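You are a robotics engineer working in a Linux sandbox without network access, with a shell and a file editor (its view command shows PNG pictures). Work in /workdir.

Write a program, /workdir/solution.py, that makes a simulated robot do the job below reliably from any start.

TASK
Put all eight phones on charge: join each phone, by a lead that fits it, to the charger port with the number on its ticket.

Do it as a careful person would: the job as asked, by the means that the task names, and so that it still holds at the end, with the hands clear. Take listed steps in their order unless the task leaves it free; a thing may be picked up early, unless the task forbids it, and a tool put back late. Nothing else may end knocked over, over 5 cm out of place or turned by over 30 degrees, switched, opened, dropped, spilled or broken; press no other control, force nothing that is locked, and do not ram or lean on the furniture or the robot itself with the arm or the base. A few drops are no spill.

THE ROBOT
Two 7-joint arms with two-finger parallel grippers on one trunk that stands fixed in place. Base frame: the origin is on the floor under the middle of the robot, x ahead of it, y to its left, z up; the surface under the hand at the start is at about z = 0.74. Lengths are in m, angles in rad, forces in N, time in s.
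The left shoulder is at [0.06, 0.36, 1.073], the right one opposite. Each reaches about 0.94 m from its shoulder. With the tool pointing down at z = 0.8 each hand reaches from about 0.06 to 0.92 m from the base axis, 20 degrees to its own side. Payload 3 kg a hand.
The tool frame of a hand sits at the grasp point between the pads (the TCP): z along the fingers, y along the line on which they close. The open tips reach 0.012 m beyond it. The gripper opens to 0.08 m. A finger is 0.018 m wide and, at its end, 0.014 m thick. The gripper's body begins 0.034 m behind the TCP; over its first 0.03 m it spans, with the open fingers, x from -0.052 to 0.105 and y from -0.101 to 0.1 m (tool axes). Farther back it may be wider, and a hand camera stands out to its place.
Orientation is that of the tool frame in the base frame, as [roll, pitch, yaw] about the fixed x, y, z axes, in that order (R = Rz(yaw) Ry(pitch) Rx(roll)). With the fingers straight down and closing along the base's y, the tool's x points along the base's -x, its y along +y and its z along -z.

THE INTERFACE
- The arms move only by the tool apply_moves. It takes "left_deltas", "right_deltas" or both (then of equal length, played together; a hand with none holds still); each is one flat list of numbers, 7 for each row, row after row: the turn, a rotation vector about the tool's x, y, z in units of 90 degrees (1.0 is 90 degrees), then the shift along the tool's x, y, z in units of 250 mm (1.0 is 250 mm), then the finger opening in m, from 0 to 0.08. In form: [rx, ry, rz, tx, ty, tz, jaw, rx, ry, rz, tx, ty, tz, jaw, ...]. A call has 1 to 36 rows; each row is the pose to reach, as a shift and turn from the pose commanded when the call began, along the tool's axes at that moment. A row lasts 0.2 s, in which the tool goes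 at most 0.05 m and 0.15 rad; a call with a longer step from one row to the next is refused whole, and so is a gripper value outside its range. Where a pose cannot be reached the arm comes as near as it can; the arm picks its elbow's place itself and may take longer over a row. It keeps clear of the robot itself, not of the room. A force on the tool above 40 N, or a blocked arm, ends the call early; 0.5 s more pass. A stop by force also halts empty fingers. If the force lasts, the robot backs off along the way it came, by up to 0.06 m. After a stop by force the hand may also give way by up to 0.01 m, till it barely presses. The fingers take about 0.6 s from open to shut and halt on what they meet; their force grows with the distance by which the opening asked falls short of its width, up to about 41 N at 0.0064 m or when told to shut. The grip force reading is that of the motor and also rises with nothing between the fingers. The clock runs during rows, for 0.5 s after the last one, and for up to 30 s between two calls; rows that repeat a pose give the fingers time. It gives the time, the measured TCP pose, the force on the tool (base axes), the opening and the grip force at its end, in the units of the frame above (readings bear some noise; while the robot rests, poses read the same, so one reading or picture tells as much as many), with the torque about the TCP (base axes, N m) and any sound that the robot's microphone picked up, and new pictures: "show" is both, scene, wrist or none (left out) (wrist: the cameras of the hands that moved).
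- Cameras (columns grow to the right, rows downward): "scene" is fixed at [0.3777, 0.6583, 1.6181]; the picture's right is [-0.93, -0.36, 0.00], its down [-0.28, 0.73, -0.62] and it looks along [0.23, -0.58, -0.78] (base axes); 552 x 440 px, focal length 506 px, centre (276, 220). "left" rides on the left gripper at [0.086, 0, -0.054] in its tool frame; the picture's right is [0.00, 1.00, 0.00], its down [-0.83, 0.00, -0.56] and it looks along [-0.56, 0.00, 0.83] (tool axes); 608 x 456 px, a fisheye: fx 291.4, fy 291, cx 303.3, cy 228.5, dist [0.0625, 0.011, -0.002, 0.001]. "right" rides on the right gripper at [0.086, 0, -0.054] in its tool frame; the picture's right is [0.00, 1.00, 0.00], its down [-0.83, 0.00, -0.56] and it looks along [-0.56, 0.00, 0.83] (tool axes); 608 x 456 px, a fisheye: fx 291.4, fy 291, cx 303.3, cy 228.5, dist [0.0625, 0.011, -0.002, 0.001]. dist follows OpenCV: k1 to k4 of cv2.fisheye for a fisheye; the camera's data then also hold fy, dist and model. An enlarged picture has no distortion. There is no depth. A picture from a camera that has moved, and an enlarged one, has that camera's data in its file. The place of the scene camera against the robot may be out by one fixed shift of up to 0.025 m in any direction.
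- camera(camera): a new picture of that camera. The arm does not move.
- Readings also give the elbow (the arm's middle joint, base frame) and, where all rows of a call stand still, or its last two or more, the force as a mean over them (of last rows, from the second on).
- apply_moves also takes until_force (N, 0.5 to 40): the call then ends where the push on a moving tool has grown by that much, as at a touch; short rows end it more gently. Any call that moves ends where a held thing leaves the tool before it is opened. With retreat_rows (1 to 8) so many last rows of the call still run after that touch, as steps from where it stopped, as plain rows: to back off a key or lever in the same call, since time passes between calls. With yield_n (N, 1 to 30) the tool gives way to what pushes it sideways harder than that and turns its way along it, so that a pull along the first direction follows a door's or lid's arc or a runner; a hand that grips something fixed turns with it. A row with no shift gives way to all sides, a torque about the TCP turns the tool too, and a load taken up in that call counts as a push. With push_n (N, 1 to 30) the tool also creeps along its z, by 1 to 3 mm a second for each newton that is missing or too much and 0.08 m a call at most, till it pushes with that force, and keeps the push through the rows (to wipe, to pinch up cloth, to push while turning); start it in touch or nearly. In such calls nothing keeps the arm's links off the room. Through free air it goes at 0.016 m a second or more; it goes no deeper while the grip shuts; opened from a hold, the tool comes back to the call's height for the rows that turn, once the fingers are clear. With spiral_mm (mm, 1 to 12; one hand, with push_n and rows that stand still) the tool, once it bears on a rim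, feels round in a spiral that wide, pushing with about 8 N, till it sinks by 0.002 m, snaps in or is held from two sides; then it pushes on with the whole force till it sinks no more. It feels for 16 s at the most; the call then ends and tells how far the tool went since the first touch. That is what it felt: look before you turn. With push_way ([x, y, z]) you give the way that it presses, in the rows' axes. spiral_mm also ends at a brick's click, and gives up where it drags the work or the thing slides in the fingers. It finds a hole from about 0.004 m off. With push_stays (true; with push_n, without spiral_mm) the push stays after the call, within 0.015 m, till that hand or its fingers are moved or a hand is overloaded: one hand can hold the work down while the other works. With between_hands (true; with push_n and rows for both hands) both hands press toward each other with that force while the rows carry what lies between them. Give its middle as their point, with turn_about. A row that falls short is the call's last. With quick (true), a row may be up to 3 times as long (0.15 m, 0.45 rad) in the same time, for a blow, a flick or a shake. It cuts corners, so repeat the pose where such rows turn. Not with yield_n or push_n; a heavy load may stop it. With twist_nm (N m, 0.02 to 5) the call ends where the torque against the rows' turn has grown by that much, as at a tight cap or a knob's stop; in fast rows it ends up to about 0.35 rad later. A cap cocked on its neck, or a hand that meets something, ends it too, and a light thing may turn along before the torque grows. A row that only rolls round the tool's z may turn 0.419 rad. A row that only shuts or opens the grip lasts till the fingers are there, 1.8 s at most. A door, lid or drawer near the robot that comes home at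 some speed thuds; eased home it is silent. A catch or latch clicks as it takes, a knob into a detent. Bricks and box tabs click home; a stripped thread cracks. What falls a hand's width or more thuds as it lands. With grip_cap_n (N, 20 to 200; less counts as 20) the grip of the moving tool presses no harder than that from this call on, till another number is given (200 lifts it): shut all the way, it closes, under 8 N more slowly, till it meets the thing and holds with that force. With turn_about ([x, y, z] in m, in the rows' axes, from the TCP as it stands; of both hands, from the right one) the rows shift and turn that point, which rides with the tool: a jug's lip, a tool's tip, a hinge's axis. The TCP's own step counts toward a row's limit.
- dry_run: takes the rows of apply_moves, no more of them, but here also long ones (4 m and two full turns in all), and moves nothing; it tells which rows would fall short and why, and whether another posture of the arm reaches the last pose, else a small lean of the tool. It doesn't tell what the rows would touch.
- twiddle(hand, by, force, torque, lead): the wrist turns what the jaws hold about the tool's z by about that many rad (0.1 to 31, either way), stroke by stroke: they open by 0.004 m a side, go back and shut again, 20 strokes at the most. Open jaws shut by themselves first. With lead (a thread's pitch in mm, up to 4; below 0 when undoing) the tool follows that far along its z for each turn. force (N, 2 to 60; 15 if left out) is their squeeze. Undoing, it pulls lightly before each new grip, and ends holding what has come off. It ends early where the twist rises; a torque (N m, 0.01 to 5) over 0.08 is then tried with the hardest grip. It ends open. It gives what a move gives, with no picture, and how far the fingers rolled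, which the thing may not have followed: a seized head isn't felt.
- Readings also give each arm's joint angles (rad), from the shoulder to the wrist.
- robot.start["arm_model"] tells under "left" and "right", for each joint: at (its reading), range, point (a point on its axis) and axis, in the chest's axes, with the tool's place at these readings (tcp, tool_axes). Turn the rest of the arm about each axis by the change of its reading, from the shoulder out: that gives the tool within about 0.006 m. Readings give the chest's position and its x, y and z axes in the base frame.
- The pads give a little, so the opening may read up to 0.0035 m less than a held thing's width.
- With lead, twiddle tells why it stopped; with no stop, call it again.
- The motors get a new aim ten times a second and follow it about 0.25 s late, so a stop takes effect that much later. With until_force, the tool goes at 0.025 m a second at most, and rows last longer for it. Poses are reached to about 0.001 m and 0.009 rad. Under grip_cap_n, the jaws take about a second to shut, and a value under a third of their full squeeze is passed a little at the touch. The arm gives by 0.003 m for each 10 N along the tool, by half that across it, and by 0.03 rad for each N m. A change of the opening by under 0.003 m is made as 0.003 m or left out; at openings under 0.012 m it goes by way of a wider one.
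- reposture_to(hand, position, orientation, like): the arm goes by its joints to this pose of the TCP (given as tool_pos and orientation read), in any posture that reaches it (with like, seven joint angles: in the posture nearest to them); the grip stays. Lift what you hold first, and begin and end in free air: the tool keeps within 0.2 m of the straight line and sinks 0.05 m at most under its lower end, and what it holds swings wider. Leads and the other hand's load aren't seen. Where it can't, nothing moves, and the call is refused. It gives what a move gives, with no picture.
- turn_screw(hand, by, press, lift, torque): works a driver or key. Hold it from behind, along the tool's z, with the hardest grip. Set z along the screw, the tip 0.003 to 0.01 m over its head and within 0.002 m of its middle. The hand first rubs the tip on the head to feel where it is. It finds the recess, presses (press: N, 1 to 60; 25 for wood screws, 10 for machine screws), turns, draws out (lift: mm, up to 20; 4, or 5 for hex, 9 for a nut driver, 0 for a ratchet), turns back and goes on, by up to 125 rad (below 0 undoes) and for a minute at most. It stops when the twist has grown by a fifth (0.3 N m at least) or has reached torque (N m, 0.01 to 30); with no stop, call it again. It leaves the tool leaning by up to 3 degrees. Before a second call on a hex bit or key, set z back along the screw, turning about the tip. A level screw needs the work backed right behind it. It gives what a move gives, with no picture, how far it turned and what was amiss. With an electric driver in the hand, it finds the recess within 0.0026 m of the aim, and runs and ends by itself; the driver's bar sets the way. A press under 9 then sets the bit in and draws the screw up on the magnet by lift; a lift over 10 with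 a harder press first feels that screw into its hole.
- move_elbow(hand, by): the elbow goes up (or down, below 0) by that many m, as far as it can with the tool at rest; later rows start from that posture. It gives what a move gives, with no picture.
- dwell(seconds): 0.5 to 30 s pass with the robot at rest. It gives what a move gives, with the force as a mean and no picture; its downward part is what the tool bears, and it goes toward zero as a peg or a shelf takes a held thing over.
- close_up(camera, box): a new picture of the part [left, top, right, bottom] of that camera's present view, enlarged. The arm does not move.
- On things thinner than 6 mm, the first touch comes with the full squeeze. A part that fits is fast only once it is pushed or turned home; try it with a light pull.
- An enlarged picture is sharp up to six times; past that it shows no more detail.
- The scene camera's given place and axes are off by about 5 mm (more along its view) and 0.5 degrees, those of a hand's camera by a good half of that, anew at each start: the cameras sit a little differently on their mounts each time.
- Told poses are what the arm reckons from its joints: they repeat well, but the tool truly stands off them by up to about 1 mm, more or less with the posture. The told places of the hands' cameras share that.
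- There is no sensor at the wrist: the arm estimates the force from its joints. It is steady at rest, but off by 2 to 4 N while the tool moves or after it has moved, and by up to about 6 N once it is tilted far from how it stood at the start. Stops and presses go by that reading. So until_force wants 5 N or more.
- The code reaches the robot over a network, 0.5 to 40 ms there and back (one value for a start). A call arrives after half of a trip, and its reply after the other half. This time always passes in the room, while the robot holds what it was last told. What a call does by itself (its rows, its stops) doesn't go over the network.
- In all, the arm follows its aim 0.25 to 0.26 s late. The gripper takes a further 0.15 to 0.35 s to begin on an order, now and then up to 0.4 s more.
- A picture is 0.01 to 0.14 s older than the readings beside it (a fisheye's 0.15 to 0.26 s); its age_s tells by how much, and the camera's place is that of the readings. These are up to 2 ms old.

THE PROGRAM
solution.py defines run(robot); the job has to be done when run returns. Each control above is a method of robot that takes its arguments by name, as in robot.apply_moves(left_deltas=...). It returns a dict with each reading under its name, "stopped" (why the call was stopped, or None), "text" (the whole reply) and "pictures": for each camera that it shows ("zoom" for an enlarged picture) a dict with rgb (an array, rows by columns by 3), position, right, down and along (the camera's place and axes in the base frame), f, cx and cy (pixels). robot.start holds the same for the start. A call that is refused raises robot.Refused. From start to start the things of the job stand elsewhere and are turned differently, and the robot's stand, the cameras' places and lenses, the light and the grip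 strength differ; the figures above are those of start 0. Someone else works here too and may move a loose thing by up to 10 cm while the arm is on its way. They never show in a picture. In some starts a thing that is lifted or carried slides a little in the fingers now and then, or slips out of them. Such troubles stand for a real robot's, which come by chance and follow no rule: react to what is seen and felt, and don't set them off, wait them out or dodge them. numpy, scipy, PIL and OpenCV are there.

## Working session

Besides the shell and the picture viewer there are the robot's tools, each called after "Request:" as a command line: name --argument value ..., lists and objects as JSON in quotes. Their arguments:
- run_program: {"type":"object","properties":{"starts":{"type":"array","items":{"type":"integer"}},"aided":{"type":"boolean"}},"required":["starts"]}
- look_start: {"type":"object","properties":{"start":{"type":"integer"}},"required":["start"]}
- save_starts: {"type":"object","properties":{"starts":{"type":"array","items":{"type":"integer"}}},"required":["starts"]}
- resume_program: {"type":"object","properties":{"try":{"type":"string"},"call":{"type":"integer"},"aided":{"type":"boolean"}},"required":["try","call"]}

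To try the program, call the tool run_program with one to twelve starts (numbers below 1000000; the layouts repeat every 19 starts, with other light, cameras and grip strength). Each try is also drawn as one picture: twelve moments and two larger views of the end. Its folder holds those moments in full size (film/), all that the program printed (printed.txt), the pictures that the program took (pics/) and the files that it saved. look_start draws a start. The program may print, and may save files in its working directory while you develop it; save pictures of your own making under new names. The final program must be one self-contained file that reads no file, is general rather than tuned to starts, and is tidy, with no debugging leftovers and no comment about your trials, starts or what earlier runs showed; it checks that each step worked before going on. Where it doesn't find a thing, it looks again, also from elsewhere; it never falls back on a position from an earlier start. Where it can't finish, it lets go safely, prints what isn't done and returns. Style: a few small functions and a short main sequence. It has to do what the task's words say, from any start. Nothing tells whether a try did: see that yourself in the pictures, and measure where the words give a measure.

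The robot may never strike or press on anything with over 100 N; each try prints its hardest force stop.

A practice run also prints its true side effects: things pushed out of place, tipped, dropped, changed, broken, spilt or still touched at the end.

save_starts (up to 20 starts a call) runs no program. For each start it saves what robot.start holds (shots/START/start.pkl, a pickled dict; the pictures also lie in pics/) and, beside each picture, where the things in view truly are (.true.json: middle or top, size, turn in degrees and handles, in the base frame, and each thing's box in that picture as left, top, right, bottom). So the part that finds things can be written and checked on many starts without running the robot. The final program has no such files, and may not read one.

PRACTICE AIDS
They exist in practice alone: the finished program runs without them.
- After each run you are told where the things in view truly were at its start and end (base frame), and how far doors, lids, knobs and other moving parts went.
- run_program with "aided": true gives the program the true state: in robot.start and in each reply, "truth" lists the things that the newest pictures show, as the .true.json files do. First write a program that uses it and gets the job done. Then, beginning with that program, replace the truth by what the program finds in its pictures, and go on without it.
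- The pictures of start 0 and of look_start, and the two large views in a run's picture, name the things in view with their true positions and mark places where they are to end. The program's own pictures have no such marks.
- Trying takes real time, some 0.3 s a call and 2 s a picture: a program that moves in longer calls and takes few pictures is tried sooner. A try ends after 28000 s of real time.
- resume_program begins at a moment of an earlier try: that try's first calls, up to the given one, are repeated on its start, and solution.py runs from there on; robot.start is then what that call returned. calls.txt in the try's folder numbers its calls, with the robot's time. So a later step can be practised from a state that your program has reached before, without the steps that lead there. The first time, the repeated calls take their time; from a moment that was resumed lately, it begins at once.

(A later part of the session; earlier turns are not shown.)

```bash
cd /workdir; cat src/g_job.py; cat src/dev_main.py; cat src/dev_log.py; cat mk.sh
```

```text
# ---------------------------------------------------------------- the job

STEPS = 30      # the most looks and moves spent on one side at a time


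def survey(arm, phones, former, tried):
    """Look at the table and make out the leads on it."""
    scene, anchors = look_down(arm), []
    for phone, end in product(phones, (0, 1)):
        if phone.seated[end] and not all(phone.seated):
            anchors.append(Plug(phone.kinds[end], *scene.low + scene.cells(phone.ports[end] - [BODY, 0, 0]) * scene.step, 0))
            anchors[-1].phone, anchors[-1].score = phone, 20
    table = Table(arm, scene, anchors, [phone.kinds[0].shade for phone in unfinished(phones)], former, tried)
    note('over', arm.side, arm.views, table.plugs, table.leads, anchors, former)  # dev
    print('leads', round(arm.reply['time']), [(''.join('-' if not p else p.kind.name[0] + '!' * int(abs(p.roll) > 1) + '*' * bool(p.phone) for p in l.plugs), round(next(c for o in scene.offers for c, _, m in o if m.path is l.path) + 8 * sum(p.score for p in l.plugs if p))) for l in table.leads], len(table.plugs))  # dev
    return table


def choose(table, phones):
    """The lead to work on and the phone it is for: a begun lead first, then one that lies on top and is easy to grip."""
    waiting, choices = [phone for phone in phones if not any(phone.seated)], []
    for lead in table.leads:
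        begun = [plug.phone for plug in lead.plugs if plug and plug.phone]
        if begun:
            return lead, begun[0]
        cost = 3 * lead.burden + sum(1.5 * table.tries(flat(plug.pos)) if plug else 5 for plug in lead.plugs) + table.awkward(lead)
        choices += [(cost + 0.5 * rank + 2.5 * (phone is phones[-1]), lead, phone)
                    for rank, phone in enumerate(waiting) if phone.kinds[0].shade == lead.shade]
        print('choices', round(float(lead.burden), 1), round(float(table.awkward(lead)), 1), round(float(cost), 1))  # dev
    if not choices:
        raise Failed('no lead for the remaining phones is in sight')
    return min(choices, key=lambda choice: choice[0])[1:]


def connect_charger(arm, helper, table, lead, phone, hold, upend=False):
    """Lift the lead that is held by its charger end clear of the others, let it down on top of them and plug that end in."""
    hang_out(arm, table.free_place(lead, 1.5 * arm.side, phone.ports[0]) + 0.02 + 0.02j * arm.side, -arm.side, upend)
    plug_in(arm, helper, hold, phone, 0)


def connect(arm, helper, table, lead, phone, yaw):
    """Pick up the end of a lead that is to go in next and plug it in; if it can only be gripped askew, lay it straight."""
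    end = int(phone.seated[0])
    plug = inspect(arm, lead.plugs[end], yaw)
    yaw = grip_yaw(arm, flat(plug.pos), plug.heading)
    if yaw is None:
        raise Failed('the hand has no room at the plug')
    skew, hold = abs(wrap(yaw - plug.heading)), take_plug(arm, plug, yaw, lean_for(arm, phone.ports[end]))
    if skew > 0.5:
        yaw = arm.side * (1 - np.pi if skew > np.pi / 2 else end)
        put_down(arm, table.free_place(lead, yaw, phone.ports[0] if end else None), yaw, hold.lean * (skew < np.pi / 2))
    elif end:
        lift_off(arm)
        plug_in(arm, helper, hold, phone, end)
    else:
        connect_charger(arm, helper, table, lead, phone, hold)


def take_anywhere(arm, table, lead):
    """Get hold of a loose lead by its cable or else by its phone end; gives how long it will hang from the hand."""
    grips, plug = table.cable_grips(lead, int(lead.plugs[0] is None)), lead.plugs[1]
    grip = min(grips, key=lambda grip: grip.cost, default=None)
    yaw = grip_yaw(arm, flat(plug.pos), plug.heading) if plug and not table.crowded(plug) else None
    if yaw is not None and (not grip or grip.cost > 6 + 8 * table.tries(flat(plug.pos))):
        table.tried.append(flat(plug.pos))
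        take_plug(arm, inspect(arm, plug, yaw), yaw, 0)
        return LEAD_LENGTH
    if not grip:
        raise Failed('a lead offers no place to grip it')
    take_cable(arm, table, grip)
    return max(grip.length, LEAD_LENGTH - grip.length)


def start_over(arm, helper, table, lead, phone):
    """Lift a lead, out of its port or off the table, till it hangs free, and lay it out anew."""
    print('fetch back', phone.seated)  # dev
    if phone.seated[0]:
        return connect_charger(arm, helper, table, lead, phone, unplug(arm, phone, 0), upend=True)
    length, lane = LEAD_LENGTH, 1j * table.free_place(lead, 0).imag
    if phone.seated[1]:
        unplug(arm, phone, 1)
    else:
        length = take_anywhere(arm, table, lead)
    hang_out(arm, 0.2 + lane, 0)
    arm.go(spot(0.2 + lane, length + 0.03), step=0.02)
    put_down(arm, -0.02 + lane, 0)


def take_back(arm, table, lead, phone):
    """Unplug a begun lead that has caught on another, and lay it down: the other comes free when lifted by its own end."""
    print('take back')  # dev
    place = table.free_place(lead, 0.5 * arm.side)
    unplug(arm, phone, 0)
    arm.rise(0.2)
    put_down(arm, place, 0.5 * arm.side)
    table.tried += [place + 0.006] * 4


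def advance(arm, helper, table, lead, phone):
    """Plug in a lead's next end, or else lay it out so that this can be done; each try at one place takes another way."""
    end = int(phone.seated[0])
    plug = None if phone.seated[1] else lead.plugs[end]
    place = flat((plug or lead.plugs[1 - end]).pos)
    tries = table.tries(place)
    table.tried.append(place)
    if end and (lead.burden > 0.4 or (tries % 3 == 2 and not plug)):
        return take_back(arm, table, lead, phone)
    yaw = grip_yaw(arm, place, plug.heading) if plug and on_table(plug.pos, 0.006) else None
    pull = table.plan_pull(lead, end) if plug and (yaw is None or tries or table.crowded(plug)) else None
    ways = (['grip'] * (yaw is not None) + ['pull'] * bool(pull))[::-1 if pull and table.crowded(plug) else 1]
    ways = (ways + ways)[:3 - end] + ['start over']
    way = ways[tries % len(ways)]
    print('way', way[:5], ways, tries, plug and plug.pos, plug and round(plug.heading, 2))  # dev
    if way == 'grip':
        connect(arm, helper, table, lead, phone, yaw)
    elif way == 'pull':
        drag(arm, table, pull)
    else:
        start_over(arm, helper, table, lead, phone)


def charge_side(arm, helper, phones):
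    """Connect these phones, looking at the table before each step, and at the rack if it seems amiss or all are in."""
    leads, tried = [], []
    for _ in range(STEPS):
        try:
            take_post(arm)
            if arm.heard('pop') or not unfinished(phones) or not all_in_place(arm, phones):
                mend(arm, phones)
                if not unfinished(phones):
                    break
                take_post(arm)
            if _ > DEV_STEPS: break  # dev
            table = survey(arm, phones, leads, tried)
            leads, seated = table.leads, np.sum([phone.seated for phone in phones])
            advance(arm, helper, table, *choose(table, phones))
            if np.sum([phone.seated for phone in phones]) > seated:
                tried.clear()
        except Failed as failure:
            print(f'{failure}; looking again')
            give_up(arm)
    rackview(arm)  # dev
    park(arm)


def report(phones):
    undone, astray = ([phone.number for phone in some] for some in (unfinished(phones), filter(lambda phone: phone.astray, phones)))
    print(f'Not on charge: tickets {undone}' if undone else 'All eight phones are on charge.')
    if astray:
        print(f'Not back in their cradles: tickets {astray}')


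def run(robot):
    sounds = []
    left, right = Arm(robot, 'left', sounds), Arm(robot, 'right', sounds)
    try:
        locate_rack([left, right])
        tickets = calibrate([left, right])
        save_state([left, right], [tuple(t) for t in tickets])  # dev
        if DEV_LEFT: return charge_side(left, right, find_phones(left, tickets))  # dev
        sides = [(left, right, find_phones(left, tickets)), (right, left, find_phones(right, tickets))]
    except Failed as failure:
        return print(f'No phone is on charge: {failure}')
    for side in sides + sides[:1]:
        if side is sides[0] and DEV_ONCE and any(p.seated[0] for p in sides[1][2]) and unfinished(side[2]): break  # dev
        charge_side(*side)
    report(sides[0][2] + sides[1][2])
def rackview(arm):
    arm.jaw = 0.08; arm.rise(0.22)
    arm.move(np.array([0.12, arm.side * 0.1, 0.36]), tool_axes(0, -0.25), rest=2)
    note('rackview', arm.look([[x, arm.side * y, z] for x, z in ((-0.14, 0), (0.23, 0.14)) for y in (-0.06, 0.25)]))
_play = Arm.play
def _p(self, rows, **o):
    r = _play(self, rows, **o); _calls[0] += 1
    hs = [l for l in r['text'].splitlines() if l.startswith('heard') and 'snap' not in l]
    if hs or (r['stopped'] and not o): print('  !!', round(r['time'], 1), self.name, self.pos, r['stopped'], hs)
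    return r
_calls = [0]
Arm.play = _p
_run = run
def run(robot):
    try: _run(robot)
    finally: dump()

# ================= development only
import pickle, json, time, copy
np.set_printoptions(precision=4, suppress=True, linewidth=170)
LOG = []; _snd = []
DEV_STEPS = 19; DEV_ONCE = True; DEV_LEFT = False
_zooms = [0]
_vinit = View.__init__
def _vi(self, picture, arm):
    _vinit(self, picture, arm); self.index = _zooms[0]; _zooms[0] += 1
View.__init__ = _vi
View.__getstate__ = lambda self: {k: v for k, v in self.__dict__.items() if k != 'rgb'}
def note(tag, *data):
    LOG.append((tag,) + tuple(copy.deepcopy(d) if isinstance(d, (list, Plug, View)) else d for d in data))
    with open('out.txt', 'a') as f: f.write('#%d ' % (len(LOG) - 1) if tag in ('over', 'port') else '')
def dump():
    class P(pickle.Pickler):
        def persistent_id(self, o):
            if isinstance(o, View): return ('view', {k: v for k, v in o.__dict__.items() if k != 'rgb'})
            if isinstance(o, Kind): return ('kind', KINDS.index(o))
            if isinstance(o, Lead): return ('lead', tuple(o))
            if isinstance(o, Phone): return ('phone', o.number)
            if type(o).__module__ == View.__module__ and hasattr(o, '__dict__') and not isinstance(o, type):
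                return ('obj', type(o).__name__, {k: v for k, v in o.__dict__.items() if k not in ('robot', 'lens', 'reply')})
    with open('log.pkl', 'wb') as f: P(f).dump(LOG)
    open('nzoom.txt', 'w').write(str(_zooms[0]))
Kind.__deepcopy__ = lambda self, memo: self
_out = []
def print(*a):
    _out.append(' '.join(str(x) for x in a))
    with open('out.txt', 'a') as f: f.write(_out[-1] + '\n')
def save_state(arms, extra=None):
    pickle.dump(([(a.origin, a.frame, a.mount_error, a.mount_pos, a.mount_axes, {k: v for k, v in a.lens.items()}) for a in arms], extra), open('state.pkl', 'wb'))
def load_state(robot, run):
    st, extra = pickle.load(open('/workdir/runs/%s/state.pkl' % run, 'rb')); arms = []
    for name, (o, f, e, mp, ma, lens) in zip(('left', 'right'), st):
        a = Arm.__new__(Arm); a.robot, a.name, a.side = robot, name, 1 if name == 'left' else -1
        a.reply, a.lens, a.mount_error, a.mount_pos, a.mount_axes = robot.start, lens, e, mp, ma
        a.sounds = _snd; a.posture = [0.056, -0.356, -0.014, 2.199, -0.005, 1.299, 0.044]; a.use_frame(o, f); a.jaw = round(a.width, 3); arms.append(a)
    return arms, extra
cd /workdir; cat src/[a-h]_*.py src/dev_log.py src/dev_main.py $1 > solution.py; python -c "import solution"
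```

```bash
cd /workdir; cat src/a_core.py src/f_hands.py
```

```text
"""Put eight phones on charge: join each one to the charger port that its ticket names."""
from collections import namedtuple
from contextlib import suppress
from itertools import combinations, product

import numpy as np
import cv2
from scipy import ndimage
from scipy.optimize import least_squares, linear_sum_assignment, minimize
from scipy.spatial import cKDTree
from scipy.spatial.transform import Rotation

UP = np.array([0.0, 0.0, 1.0])
TABLE_Z = 0.74
FINGER_TIP = 0.012      # how far the fingers reach beyond the TCP
NEAR, FAR = 0.3, 0.79   # how near to and far from its shoulder an upright hand can work


class Failed(Exception):
    """A step did not work."""


# ---------------------------------------------------------------- geometry

def turn(yaw=0.0, pitch=0.0, roll=0.0):
    """Axes of a thing that heads along yaw, with its nose raised by pitch."""
    return Rotation.from_euler('xyz', [roll, -pitch, yaw]).as_matrix()


def tool_axes(yaw=0.0, pitch=0.0, roll=0.0):
    """Fingers down, camera looking along yaw; pitch leans the finger tips that way."""
    return turn(yaw, pitch, roll) @ np.diag([-1.0, 1.0, -1.0])


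def wrap(angle):
    return (angle + np.pi) % (2 * np.pi) - np.pi


def flat(points):
    """Places on the table as complex numbers."""
    return np.asarray(points)[..., :2] @ [1, 1j]


def spot(place, z=0.0):
    return np.stack([place.real, place.imag, z + 0 * place.real], axis=-1)


def ramp(value, low, high):
    return np.clip((value - low) / (high - low), 0, 1)


def plane(origin, down, across, rows, cols):
    """A grid of points in space: origin + rows * down + cols * across."""
    return (np.asarray(origin) + np.multiply.outer(rows, down)[:, None]
            + np.multiply.outer(cols, across)[None])


def span(half, step):
    n = round(half / step)
    return np.arange(-n, n + 1) * step


def peak(score):
    """Row and column of the highest score, to a fraction of a cell."""
    index = np.unravel_index(np.argmax(score), score.shape)
    place = np.array(index, float)
    for axis, i in enumerate(index):
        if 0 < i < score.shape[axis] - 1:
            a, b, c = np.moveaxis(score, axis, -1)[index[:axis] + index[axis + 1:]][i - 1:i + 2]
            place[axis] += 0.5 * (a - c) / min(a - 2 * b + c, -1e-9)
    return place


# ---------------------------------------------------------------- cameras and arms

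class View:
    """An enlarged (pinhole) picture of a hand's camera, with the mount's error taken out."""

    def __init__(self, picture, arm):
        self.rgb = np.ascontiguousarray(picture['rgb'])
        self.f = float(picture['f'])
        self.centre = np.array([picture['cx'], picture['cy']]) - 0.5
        self.told_pos, self.told_axes = arm.camera_pose(picture)
        self.correct(arm.mount_error)

    def correct(self, mount_error):
        self.pos = self.told_pos + self.told_axes @ mount_error[:3]
        self.axes = self.told_axes @ Rotation.from_rotvec(mount_error[3:]).as_matrix()

    def project(self, points):
        local = (points - self.pos) @ self.axes
        return local[..., :2] / np.maximum(local[..., 2:], 1e-6) * self.f + self.centre

    def inset(self, points):
        """How many pixels inside the picture's border points show."""
        pixels = self.project(points)
        return np.minimum(pixels, np.array(self.rgb.shape[1::-1]) - 1 - pixels).min(axis=-1)

    def sees(self, points, margin=0):
        return self.inset(points) >= margin

    def sample(self, grid):
        """The colours seen at a grid of points in space."""
        pixels = self.project(grid).astype(np.float32)
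        return cv2.remap(self.rgb, pixels[..., 0], pixels[..., 1], cv2.INTER_LINEAR,
                         borderMode=cv2.BORDER_REPLICATE).astype(np.float32)


class Arm:
    """One arm with its gripper and camera. Poses are in the frame set by use_frame, at first the base frame."""

    def __init__(self, robot, name, sounds):
        self.robot, self.name, self.side = robot, name, 1 if name == 'left' else -1
        self.reply, self.lens = robot.start, robot.start['pictures'][name]
        self.jaw, self.sounds, self.posture = 0.08, sounds, list(robot.start[name + '_joint angles'])
        self.use_frame(np.zeros(3), np.eye(3))
        pos, axes = self.camera_pose(self.lens)
        self.mount_pos, self.mount_axes = self.axes.T @ (pos - self.pos), self.axes.T @ axes
        self.mount_error = np.zeros(6)

    def use_frame(self, origin, axes):
        self.origin, self.frame = origin, axes
        self.shoulder = flat(([0.06, self.side * 0.36, 0] - origin) @ axes)
        self.read(self.reply)

    def camera_pose(self, picture):
        axes = Rotation.from_matrix(np.array([picture['right'], picture['down'], picture['along']], float).T)
        return (picture['position'] - self.origin) @ self.frame, self.frame.T @ axes.as_matrix()

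    def read(self, reply):
        self.reply = reply
        self.pos = (reply[self.name + '_tool_pos'] - self.origin) @ self.frame
        self.axes = self.frame.T @ Rotation.from_euler('xyz', reply[self.name + '_orientation']).as_matrix()
        self.force, self.width = reply[self.name + '_force'] @ self.frame, reply[self.name + '_width']
        return reply

    def reachable(self, pos):
        """The nearest place to pos that is not too close to the shoulder."""
        out, least = flat(pos) - self.shoulder, NEAR - 0.02 + 0.025 * ramp(pos[2] + self.origin[2] - TABLE_Z, 0.03, 0.12)
        return spot(self.shoulder + out * max(least / abs(out), 1), pos[2])

    def play(self, rows, **options):
        """Run rows of (turn, shift), given in the frame's axes from the present pose."""
        deltas = [[*(spin @ self.axes / (np.pi / 2)), *(shift @ self.axes / 0.25), self.jaw] for spin, shift in rows]
        return self.read(self.listen(self.robot.apply_moves(**{self.name + '_deltas': np.ravel(deltas).tolist()}, **options)))

    def spin_to(self, axes):
        return np.zeros(3) if axes is None else Rotation.from_matrix(axes @ self.axes.T).as_rotvec()

    def straight(self, pos, axes, step, rest=0, **options):
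        """Go straight to a pose, at most step m a row, then stand still for rest rows; gives whether nothing stopped it."""
        for _ in range(4):
            spin = self.spin_to(axes)
            count = int(max(np.linalg.norm(pos - self.pos) / step, np.linalg.norm(spin) / 0.13)) + 1
            shares = (np.minimum(np.arange(1, count + rest + 1), count) / count)[:36]
            rows = [(spin * s, self.reachable(self.pos + s * (pos - self.pos)) - self.pos) for s in shares]
            if self.play(rows, **options)['stopped'] or shares[-1] == 1:
                break
        return not self.reply['stopped']

    def move(self, pos, axes=None, step=0.035, **options):
        """Go to a pose, by way of the wrist's middle if the short way round would overturn it."""
        middle = -0.4 * self.side
        direct = abs(wrap(np.angle(flat(-self.axes[:, 0])) - middle) + self.spin_to(axes)[2]) <= np.pi
        return (direct or self.straight((self.pos + pos) / 2, tool_axes(middle), step)) and self.straight(pos, axes, step, **options)

    def go(self, pos, axes=None, **options):
        """Move through free air, and fail unless the hand gets there."""
        pos = self.reachable(pos)
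        arrived = self.move(pos, axes, **options) and np.linalg.norm(self.pos - pos) < 0.01
        if not arrived or np.linalg.norm(self.spin_to(axes)) > 0.1:
            raise Failed(f'the {self.name} hand did not get to {np.round(pos, 3)}: {self.reply["stopped"] or "out of reach"}')

    def rise(self, height):
        if self.pos[2] < height - 0.005:
            self.move(spot(flat(self.pos), height))

    def unwind(self):
        """Bring the elbow back upright where it has swung aside, and open it where it is folded shut."""
        joints, out = self.name + '_joint angles', flat(self.pos) - self.shoulder
        if self.reply[joints][3] > 3:
            self.move(self.pos + spot(0.04 * out / abs(out)))
        if abs(self.reply[joints][2]) > 0.7:
            with suppress(self.robot.Refused):
                self.read(self.robot.reposture_to(hand=self.name, position=list(self.reply[self.name + '_tool_pos']),
                                                  orientation=list(self.reply[self.name + '_orientation']), like=self.posture))

    def listen(self, reply):
        self.sounds += [line for line in reply['text'].splitlines() if line.startswith('heard')]
        return reply

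    def heard(self, sound):
        """Whether this sound has come since it was last asked for."""
        count, self.sounds[:] = len(self.sounds), [line for line in self.sounds if sound not in line]
        return len(self.sounds) < count

    def grip(self, opening):
        self.jaw = float(opening)
        self.move(self.pos, rest=3)

    def holds(self, width):
        """Whether the fingers are shut on a thing about this wide."""
        return self.jaw == 0 and -0.0022 < self.width - width < 0.0004

    def pixels(self, points):
        """Where points lie in the hand camera's present fisheye view."""
        local = (points - self.pos - self.axes @ self.mount_pos) @ (self.axes @ self.mount_axes)
        radius = np.maximum(np.hypot(local[:, 0], local[:, 1]), 1e-9)
        angle = np.arctan2(radius, local[:, 2])
        bent = angle * np.polyval([*self.lens['dist'][::-1], 1.0], angle ** 2)
        return local[:, :2] * (bent / radius)[:, None] * self.lens['f'] + [self.lens['cx'], self.lens['cy']]

    def look(self, points, margin=0.0):
        """An enlarged picture that takes in these points, with a margin in m round them."""
        corners = margin * np.vstack([np.eye(3), -np.eye(3)])
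        pixels = self.pixels((np.reshape(points, (-1, 1, 3)) + corners).reshape(-1, 3))
        size = np.array(self.lens['rgb'].shape[1::-1])
        low = np.clip(pixels.min(0), 0, size - 40)
        high = np.clip(pixels.max(0), low + 40, size)
        reply = self.listen(self.robot.close_up(camera=self.name, box=[*low.tolist(), *high.tolist()]))
        return View(reply['pictures']['zoom'], self)


# ---------------------------------------------------------------- picking up and laying down

GAP = 0.0025    # between an open finger and the plug
HANGING = 0.5   # the height of the hand at which a lead hangs clear of the table
STIFFNESS = 2600    # of the arm in a level push, in N/m

# How a plug is held: its middle in the tool frame, the hand's lean at which it lies level, its roll,
# and whether it was set square in the fingers rather than picked off the table.
Hold = namedtuple('Hold', 'kind middle lean roll square')


def take_post(arm):
    """Bring the camera high over this arm's side of the table."""
    arm.jaw = 0.08
    arm.rise(0.18)
    arm.jaw, post = 0.03, (np.array([0.11, arm.side * 0.335, 0.39]), tool_axes(0, -0.35))
    arm.move(*post, rest=2)
    arm.unwind()
    arm.go(*post)


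def look_down(arm):
    """A map of this arm's side of the table, seen from its post."""
    xs, ys = (-0.21, 0.045, 0.3), np.sort(arm.side * np.array([-0.03, 0.27, 0.57]))
    views = [arm.look(plane([0, 0, 0], [1, 0, 0], [0, 1, 0], xs[i:i + 2], ys[j:j + 2]), 0.004) for i in (0, 1) for j in (0, 1)]
    arm.views = views  # dev
    return Map(views, [xs[0], ys[0]], [xs[2], ys[2]])


def hover(arm, place, axes):
    """Bring the hand over a place on the table."""
    if arm.pos[2] > 0.17:
        arm.go(spot(place, 0.16), axes)
    arm.go(spot(place, 0.06), axes, rest=2)


def touch_down(arm, pos, axes):
    """Lower the hand to a place on the table, slowly and by feel at the end."""
    arm.go(pos + 0.016 * UP, axes, step=0.02)
    arm.move(pos, axes, until_force=7, rest=1)


def let_go(arm, by=0.012):
    """Open the fingers by so much and draw the hand straight up."""
    arm.grip(min(arm.width + by, 0.08))
    arm.move(arm.pos + 0.045 * UP, step=0.02)


def inspect(arm, plug, yaw):
    """Look at a plug from close by, aslant and then from behind; gives how exactly it lies."""
    place, views = flat(plug.pos), []
    asides = place + 1j * np.exp(1j * yaw) * arm.side * np.array([0.08, -0.08, 0.05, -0.05, 0.025, -0.025, 0])
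    for where in (asides[np.argmax(hand_fits(arm, asides, yaw, 0.06))], place):
        hover(arm, where, tool_axes(yaw))
        views.append(arm.look(plug.pos, 0.04))
    seen = measure(views, plug)
    note('pair', *views, plug, seen); print('close', seen.kind.name, seen.kind.shade, 'at', seen.pos, 'd', (1e3 * (seen.pos - plug.pos)).round(1), 'hd %.2f yaw %.2f roll %.2f pitch %.2f low %.1f score %.2f' % (seen.heading, yaw, seen.roll, seen.pitch, seen.low * 1e3, seen.score), seen.fits)  # dev
    if seen.score < (0.45 if plug.kind.shade == WHITE else 0.2) or abs(flat(seen.pos) - place) > 0.012:
        raise Failed('the plug is no longer where it was seen')
    return seen


def take_plug(arm, plug, yaw, lean):
    """Grip a plug, if possible so that it lies level when the hand leans by this much, and raise it."""
    about = np.pi * (abs(wrap(yaw - plug.heading)) > np.pi / 2)
    pitch = 0 if about else np.clip(lean + plug.pitch, -0.35 * ramp(plug.pos[0], 0.2, 0.12), lean + 0.05)
    skew, width = abs(wrap(yaw + about - plug.heading)), plug.kind.width * np.cos(plug.roll) + plug.kind.height * abs(np.sin(plug.roll))
    opening = arm.jaw = width / np.cos(skew) + 0.018 * np.tan(skew) + 2 * GAP
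    axes, middle = tool_axes(yaw, pitch), plug.pos + GRIP_AT * plug.axes[:, 0]
    roll = plug.roll * (plug.kind.name != 'round')
    depth = min(plug.kind.height / 2 + 0.0015 * abs(np.sin(roll)), middle[2] - 0.0006 - 0.009 * abs(np.sin(pitch)))
    pos = middle + (depth - FINGER_TIP) * axes[:, 2]
    touch_down(arm, pos, axes)
    print('down', (1e3 * (arm.pos - pos)).round(1), arm.reply['stopped'] is not None, 'depth %.1f' % (1e3 * depth))  # dev
    if arm.pos[2] > pos[2] + depth + 0.0008:
        raise Failed('a finger came down on something')
    arm.grip(0)
    print('width %.1f of %.1f' % (1e3 * arm.width, 1e3 * width))  # dev
    if arm.width > width + 0.0003:      # a cable has got in between: grip above it
        arm.grip(opening)
        arm.move(pos + depth * UP, axes, rest=1)
        arm.grip(0)
        print('again %.1f' % (1e3 * arm.width))  # dev
    if abs(roll) > 0.6 and arm.holds(plug.kind.height):     # the squeeze has set it on edge
        roll = np.sign(roll) * np.pi / 2
    elif abs(roll) < 0.6 and arm.holds(plug.kind.width - 0.0012):   # or flat
        roll = 0.0
    elif not (width - 0.003 < arm.width < width + 0.0003 or holds_square(arm, plug.kind)):
        raise Failed('the fingers did not close on the plug alone')
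    hold = Hold(plug.kind, (plug.pos - arm.pos) @ tool_axes(plug.heading, pitch) * [1, 0, 1], pitch - plug.pitch, roll, False)
    arm.go(arm.pos + 0.02 * UP - 0.003 * plug.axes[:, 0], step=0.01)
    return hold


def take_cable(arm, table, grip):
    """Pinch a cable that lies on the table."""
    table.tried.append(grip.place)
    arm.jaw = grip.opening
    hover(arm, grip.place, tool_axes(grip.yaw))
    touch_down(arm, spot(grip.place, FINGER_TIP + 0.0002), tool_axes(grip.yaw))
    arm.grip(0)
    print('cable', round(arm.pos[2], 4), arm.width)  # dev
    if not 0.0006 < arm.width < 0.003:
        raise Failed('the fingers did not close on the cable alone')


def drag(arm, table, pull):
    """Pull a lead along the table by its cable."""
    note('drag', pull.grip.place, pull.grip.yaw, pull.goal, pull.yaw); print('drag', np.round([pull.cost, pull.grip.place, pull.grip.yaw, pull.goal, pull.yaw], 3))  # dev
    take_cable(arm, table, pull.grip)
    arm.move(spot(pull.grip.place, 0.025), step=0.012)
    arm.move(spot(pull.goal, 0.025), tool_axes(pull.yaw), step=0.005, until_force=8)
    print('dragged', arm.reply['stopped'] is not None, round(abs(flat(arm.pos) - pull.goal), 3))  # dev
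    arm.move(spot(flat(arm.pos), 0.016), until_force=7, rest=1)
    let_go(arm)


def lift_off(arm):
    """Raise the held plug from the table, on this side of the rack."""
    arm.go(arm.pos + [-0.012, -arm.side * 0.005, 0.035], step=0.02)
    y = abs(arm.pos[1])
    arm.go(np.array([min(arm.pos[0], 0.12), arm.side * min(y, max(y - 0.05, 0.32)), 0.14]), step=0.03)


def hang_out(arm, place, yaw, upend=False):
    """Lift the held lead, shake off others that have caught on it, and let it hang over a place.

    If its plug is upended on the way, a loop that lies over the plug's sleeve slides off."""
    middle = spot(0.12 + 0.33j * arm.side, HANGING)
    arm.go(np.array([min(arm.pos[0], 0.15), np.clip(arm.pos[1], -0.38, 0.38), 0.2]), step=0.02)
    arm.go(middle, tool_axes(yaw), step=0.02)
    if upend:
        arm.move(middle - [0, 0.06 * arm.side, 0], tool_axes(-1.2 * arm.side, 1.5), rest=3)
        print('upended', arm.spin_to(tool_axes(-1.2 * arm.side, 1.5)).round(2), arm.reply[arm.name + '_joint angles'])  # dev
        arm.move(middle, tool_axes(yaw))
        arm.unwind()
    arm.play([(np.zeros(3), row % 2 * 0.06 * UP) for row in range(1, 9)], quick=True)
    arm.go(spot(place, HANGING), tool_axes(yaw), step=0.02, rest=3)
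    print('hang', np.round(place, 3)); note('hang', arm.look([spot(place), spot(place, 0.25)], 0.15), place)  # dev


def put_down(arm, place, yaw, lean=0.0):
    """Lay what the hand holds on the table."""
    print('put', np.round(place, 3), round(yaw, 2), round(lean, 2))  # dev
    axes = tool_axes(yaw, np.clip(lean, 0, 0.14))
    arm.rise(0.06)
    arm.go(spot(place, np.clip(arm.pos[2], 0.06, 0.14)), axes, step=0.025)
    touch_down(arm, spot(place, 0.0145), axes)
    let_go(arm)


def leave_rack(arm):
    """Lift what the hand holds clear of the rack and the charger."""
    arm.go(np.array([min(arm.pos[0], 0.17), arm.pos[1], max(arm.pos[2], 0.13)]), step=0.02)


def give_up(arm):
    """After a step that failed: lay down whatever the hand carries, and raise the hand."""
    if arm.jaw == 0 and arm.width > 0.0006 and arm.pos[2] > 0.025:
        with suppress(Failed):
            leave_rack(arm)
            return put_down(arm, 0.08 + 0.36j * arm.side, 0.5 * arm.side)
    let_go(arm, 0.012 if abs(arm.pos[1]) > 0.19 else 0.004)


# ---------------------------------------------------------------- plugging in

# The tries at a port: how far the plug's nose is raised, how far it is trusted that the plug shows low or high
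# in the fingers, and which way the port is swept first.
TRIES = [(0.0, (0, 0.5), 0), (-0.04, (1, 1), 1), (0.06, (0, 0), -1)]


class Shifted(Failed):
    """The plug has slid or tilted in the fingers."""


def lean_for(arm, port):
    """How far the hand has to lean forward to reach a port."""
    return 0.14 * (abs(flat(port) - arm.shoulder) > FAR)


def fit_for(hold, least):
    """Whether a plug held like this can be pushed into a port at which the hand has to lean by least."""
    return abs(hold.roll) < 0.08 and least - (0.06 if hold.kind.name == 'A' else 0.25) < hold.lean < 0.35


def holds_square(arm, kind):
    """Whether the fingers are shut on the sides of such a plug; a round one may be turned any way."""
    return arm.holds(kind.width) or (kind.name == 'round' and arm.holds(kind.width + 0.0026))


def facing(arm, hold, gap=0.0):
    """The pose in which the other hand, pointing at the held plug's tip, has its fingers round the body's front."""
    axes = arm.axes @ tool_axes(0, hold.lean).T @ turn(roll=hold.roll)
    return (arm.pos + arm.axes @ hold.middle + (FINGER_TIP + 0.004 + gap) * axes[:, 0],
            axes @ [[0, 0, -1], [-arm.side, 0, 0], [0, arm.side, 0]])


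def regrip(arm, helper, hold, lean):
    """Have the other hand take the held plug and turn it square to the fingers, which then grip it anew."""
    kind = hold.kind
    hold = hold._replace(roll=hold.roll + np.pi * arm.side * (kind.name == 'C' and arm.side * hold.roll < -0.9))
    square = Hold(kind, np.array([GRIP_AT, 0, FINGER_TIP - kind.height / 2 - 0.0005]), lean, 0.0, True)
    if arm.pos[2] < 0.3:
        arm.go(np.array([0.04, arm.side * min(abs(arm.pos[1]), 0.25), 0.2]), tool_axes())
    arm.go(np.array([0.04, arm.side * 0.08, 0.26]), tool_axes(-arm.side * np.pi / 2, 0.7 + hold.lean), rest=2)
    try:
        helper.jaw = kind.height + 0.024
        helper.go(*facing(arm, hold, 0.1))
        helper.go(*facing(arm, hold, 0.025), step=0.02, rest=1)
        helper.move(*facing(arm, hold), until_force=7, rest=1)
        print('helper', (1e3 * (helper.pos - facing(arm, hold)[0])).round(1), helper.reply['stopped'] is not None, 'roll %.2f' % hold.roll)  # dev
        helper.grip(0)
        print('helper width %.1f' % (1e3 * helper.width)); note('g', arm.look(arm.pos + arm.axes @ [-0.006, 0, 0.008], 0.026))  # dev
        if not kind.height - 0.0022 < helper.width < kind.height + 0.003:
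            raise Failed('the other hand did not get hold of the plug')
        arm.grip(kind.width + 0.009)
        helper.move(*facing(arm, square), rest=2)
        print('turned', (1e3 * (helper.pos - facing(arm, square)[0])).round(1), 'width %.1f' % (1e3 * helper.width))  # dev
        arm.grip(0)
    finally:
        helper.grip(kind.height + 0.009)
        helper.move(helper.pos - 0.08 * helper.axes[:, 2], step=0.02)
        park(helper)
    print('regripped %.1f' % (1e3 * arm.width)); note('g', arm.look(arm.pos + arm.axes @ [-0.006, 0, 0.008], 0.026))  # dev
    arm.go(np.array([0.06, arm.side * 0.2, 0.2]), tool_axes(0, lean))
    if not holds_square(arm, kind):
        raise Failed('the plug did not sit square in the fingers')
    return square


def approach(arm, at_mouth, axes, aside):
    """Bring the held plug before a port, from so far aside as to push away a cable; gives whether nothing was in the way."""
    if np.linalg.norm(arm.pos - at_mouth) > 0.02:
        arm.go(spot(flat(at_mouth) - 0.021, max(at_mouth[2] + 0.025, 0.12)), axes, step=0.025)
        arm.go(at_mouth + [-0.009 if aside else -0.013, aside, 0.02], axes, step=0.03)
        for y in (aside, -aside / 2) if aside else ():
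            arm.move(at_mouth + [-0.0055, y, 0.001], axes, until_force=10)
            if arm.reply['stopped']: print('side stop', (1e3 * (arm.pos - at_mouth)).round(1))  # dev
    arm.move(at_mouth - [0.009, 0, 0], axes, until_force=10, rest=2)
    if arm.width < 0.004:
        raise Failed('the plug slipped out of the fingers')
    return np.linalg.norm(arm.pos - at_mouth + [0.009, 0, 0]) < 0.003


def sight(arm, hold, port):
    """Look along the held plug at a port.

    Gives by how much more than reckoned the port lies to the plug's left and the plug is raised, and whether the port shows."""
    middle = arm.pos + arm.axes @ hold.middle
    plug, view = Plug(hold.kind, *middle[:2], 0, z=middle[2]), arm.look(arm.pos + arm.axes @ [-0.006, 0, 0.008], 0.026)
    seen, score = find_port(view, port, hold.kind.name)
    shows = score > PLAIN / 2
    aside = (seen - port)[1] * shows - aside_in_grip(view, plug)
    lift = lift_in_grip(view, plug) - 0.3 * max(arm.width - hold.kind.width, 0)
    note('port', view, hold.kind, arm.pos, arm.axes, hold.middle, None); print('port', 'lift %.1f' % (1e3 * lift), 'aside %.1f' % (1e3 * aside), 'score %.2f' % score, arm.width)  # dev
    return aside, lift, shows


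def sweep(arm, at_mouth, axes, way):
    """Wipe the held plug's tip across a phone's port, to push aside a cable that may hang there."""
    arm.go(at_mouth + [-0.008, 0.013 * way, 0.0025], axes, step=0.01)
    arm.move(arm.pos + [0.014, 0, 0], axes, until_force=6, step=0.001)
    print('touch', (1e3 * (arm.pos - at_mouth)).round(1))  # dev
    arm.move(arm.pos - [0.001, 0, 0], axes)
    arm.move(arm.pos - [0, 0.026 * way, 0], axes, until_force=10)
    print('swept', (1e3 * (arm.pos - at_mouth)).round(1)); note('g', arm.look(arm.pos + arm.axes @ [-0.006, 0, 0.008], 0.026))  # dev


def push_home(arm, kind, at_mouth, axes, swept):
    """Push the held plug into the port before it, gently till it has found its way; gives whether it snapped in."""
    arm.go(at_mouth - [0.003, 0, 0], axes, step=0.003)
    arm.heard('snap')
    goal = at_mouth + [kind.tip + 0.009, 0, 0]
    for force in (9, 24, 33):
        arm.move(goal, axes, until_force=force, step=0.001)
        print('push', force, arm.reply['stopped'] is not None, (1e3 * (arm.pos - at_mouth)).round(1), arm.sounds)  # dev
        if arm.heard('snap'):
            return True
        least = 0.002 if force > 9 else -0.004 if swept else -0.001
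        if not least < arm.pos[0] - at_mouth[0] < kind.tip + 0.004:
            break
        goal[1:] = arm.pos[1:] - [0, 0.0005 * (kind.name == 'round')]
    note('stuck', arm.look(arm.pos + arm.axes @ [-0.006, 0, 0.008], 0.026))  # dev
    return False


def release(arm, by):
    """Take back what the arm has given under a push, and open the fingers by so much."""
    arm.move(arm.pos + [min(arm.force[0], 0) / STIFFNESS, 0, 0], rest=1)
    let_go(arm, by)


def try_port(arm, hold, port, tilt, trust, way):
    """One try at a port, with the plug's nose raised by tilt and after a sweep this way; gives whether it snapped in."""
    axes = tool_axes(0, hold.lean + tilt - 0.03 * (hold.kind.name == 'round'))
    at_mouth = port - axes @ hold.middle - axes @ tool_axes(0, hold.lean)[0] * (BODY + hold.kind.tip)
    if not approach(arm, at_mouth, axes, -0.014 * arm.side * (hold.kind.name != 'A')):
        print('not there', (1e3 * (arm.pos - at_mouth)).round(1))  # dev
        leave_rack(arm)
        return False
    aside, lift, _ = sight(arm, hold, port)
    if abs(lift) > 0.003 and (way or not hold.square):
        raise Shifted
    # A round plug is kept a little low, as it can else lift its light phone over the cradle's brackets.
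    at_mouth += [0, aside, np.clip(-lift * trust[int(lift > 0)], -0.0025, 0.0025) - 0.0008 * (hold.kind.name == 'round')]
    if way and hold.kind.name != 'A':
        sweep(arm, at_mouth, axes, way * arm.side)
    if push_home(arm, hold.kind, at_mouth, axes, bool(way)):
        return True
    too_far = hold.kind.name != 'A' and arm.pos[0] - at_mouth[0] > hold.kind.tip + 0.004
    arm.move(at_mouth - [0.012, 0, 0], axes, step=0.003, rest=1)
    if too_far and not sight(arm, hold, port)[2]:
        raise Failed('the phone has given way')
    return False


def plug_in(arm, helper, hold, phone, end):
    """Plug the held plug into its port and let it go; if it won't go in, try other ways and then a new grip."""
    port = phone.ports[end]
    for grips in range(2):
        if grips or not fit_for(hold, lean_for(arm, port)):
            hold = regrip(arm, helper, hold, lean_for(arm, port))
        with suppress(Shifted):
            if any(try_port(arm, hold, port, *way) for way in TRIES):
                release(arm, 0.004)
                phone.seated[end] = True
                note('done', arm.look(port - [0.02, 0, 0], 0.04)); print('== in', phone.number, end, round(arm.reply['time']))  # dev
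                return
        leave_rack(arm)
    raise Failed(f'the {hold.kind.name} plug for ticket {phone.number} did not snap in')


def grip_seated(arm, phone, end):
    """Grip the plug that sits in a port; gives how it is held. If the fingers find none there, it is struck off."""
    kind, port, frame = phone.kinds[end], phone.ports[end], phone.axes if end else np.eye(3)
    hold = Hold(kind, np.array([GRIP_AT, 0, FINGER_TIP - kind.height / 2]), lean_for(arm, port), 0.0, True)
    axes = frame @ tool_axes(0, hold.lean)
    pos = port - axes @ hold.middle - BODY * frame[:, 0]
    arm.rise(0.18)
    arm.go(spot(flat(pos) - 0.012, 0.2), axes)
    for room, aside in ((0.01, 0), (0.003, 0), (0.003, 0.001), (0.003, -0.001)):     # neighbours may leave little room
        arm.jaw = kind.width + room
        arm.go(pos + [0, aside, 0.016], axes, step=0.03, rest=2)
        arm.move(pos + [0, aside, 0], axes, until_force=10, rest=1)
        print('at plug', (1e3 * (arm.pos - pos)).round(1))  # dev
        if arm.pos[2] < pos[2] + 0.002:
            break
    else:
        raise Failed('the fingers found no room beside a plug')
    hold = hold._replace(middle=hold.middle + (pos - arm.pos) @ axes * [1, 0, 1])
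    arm.grip(0)
    print('at plug', arm.width); note('g', arm.look(arm.pos + arm.axes @ [-0.006, 0, 0.008], 0.04))  # dev
    if arm.width < kind.width - 0.004:
        phone.seated[end] = False
        let_go(arm)
        raise Failed(f'the {kind.name} plug for ticket {phone.number} has come out')
    return hold


def unplug(arm, phone, end):
    """Grip the plug that sits in a port and draw it out; gives how it is held."""
    hold = grip_seated(arm, phone, end)
    if not holds_square(arm, hold.kind) or not arm.move(arm.pos - 0.02 * (phone.axes if end else np.eye(3))[:, 0], step=0.002, rest=1):
        let_go(arm, 0.004)
        raise Failed('the plug did not come out of its port')
    phone.seated[end] = False
    leave_rack(arm)
    return hold
```

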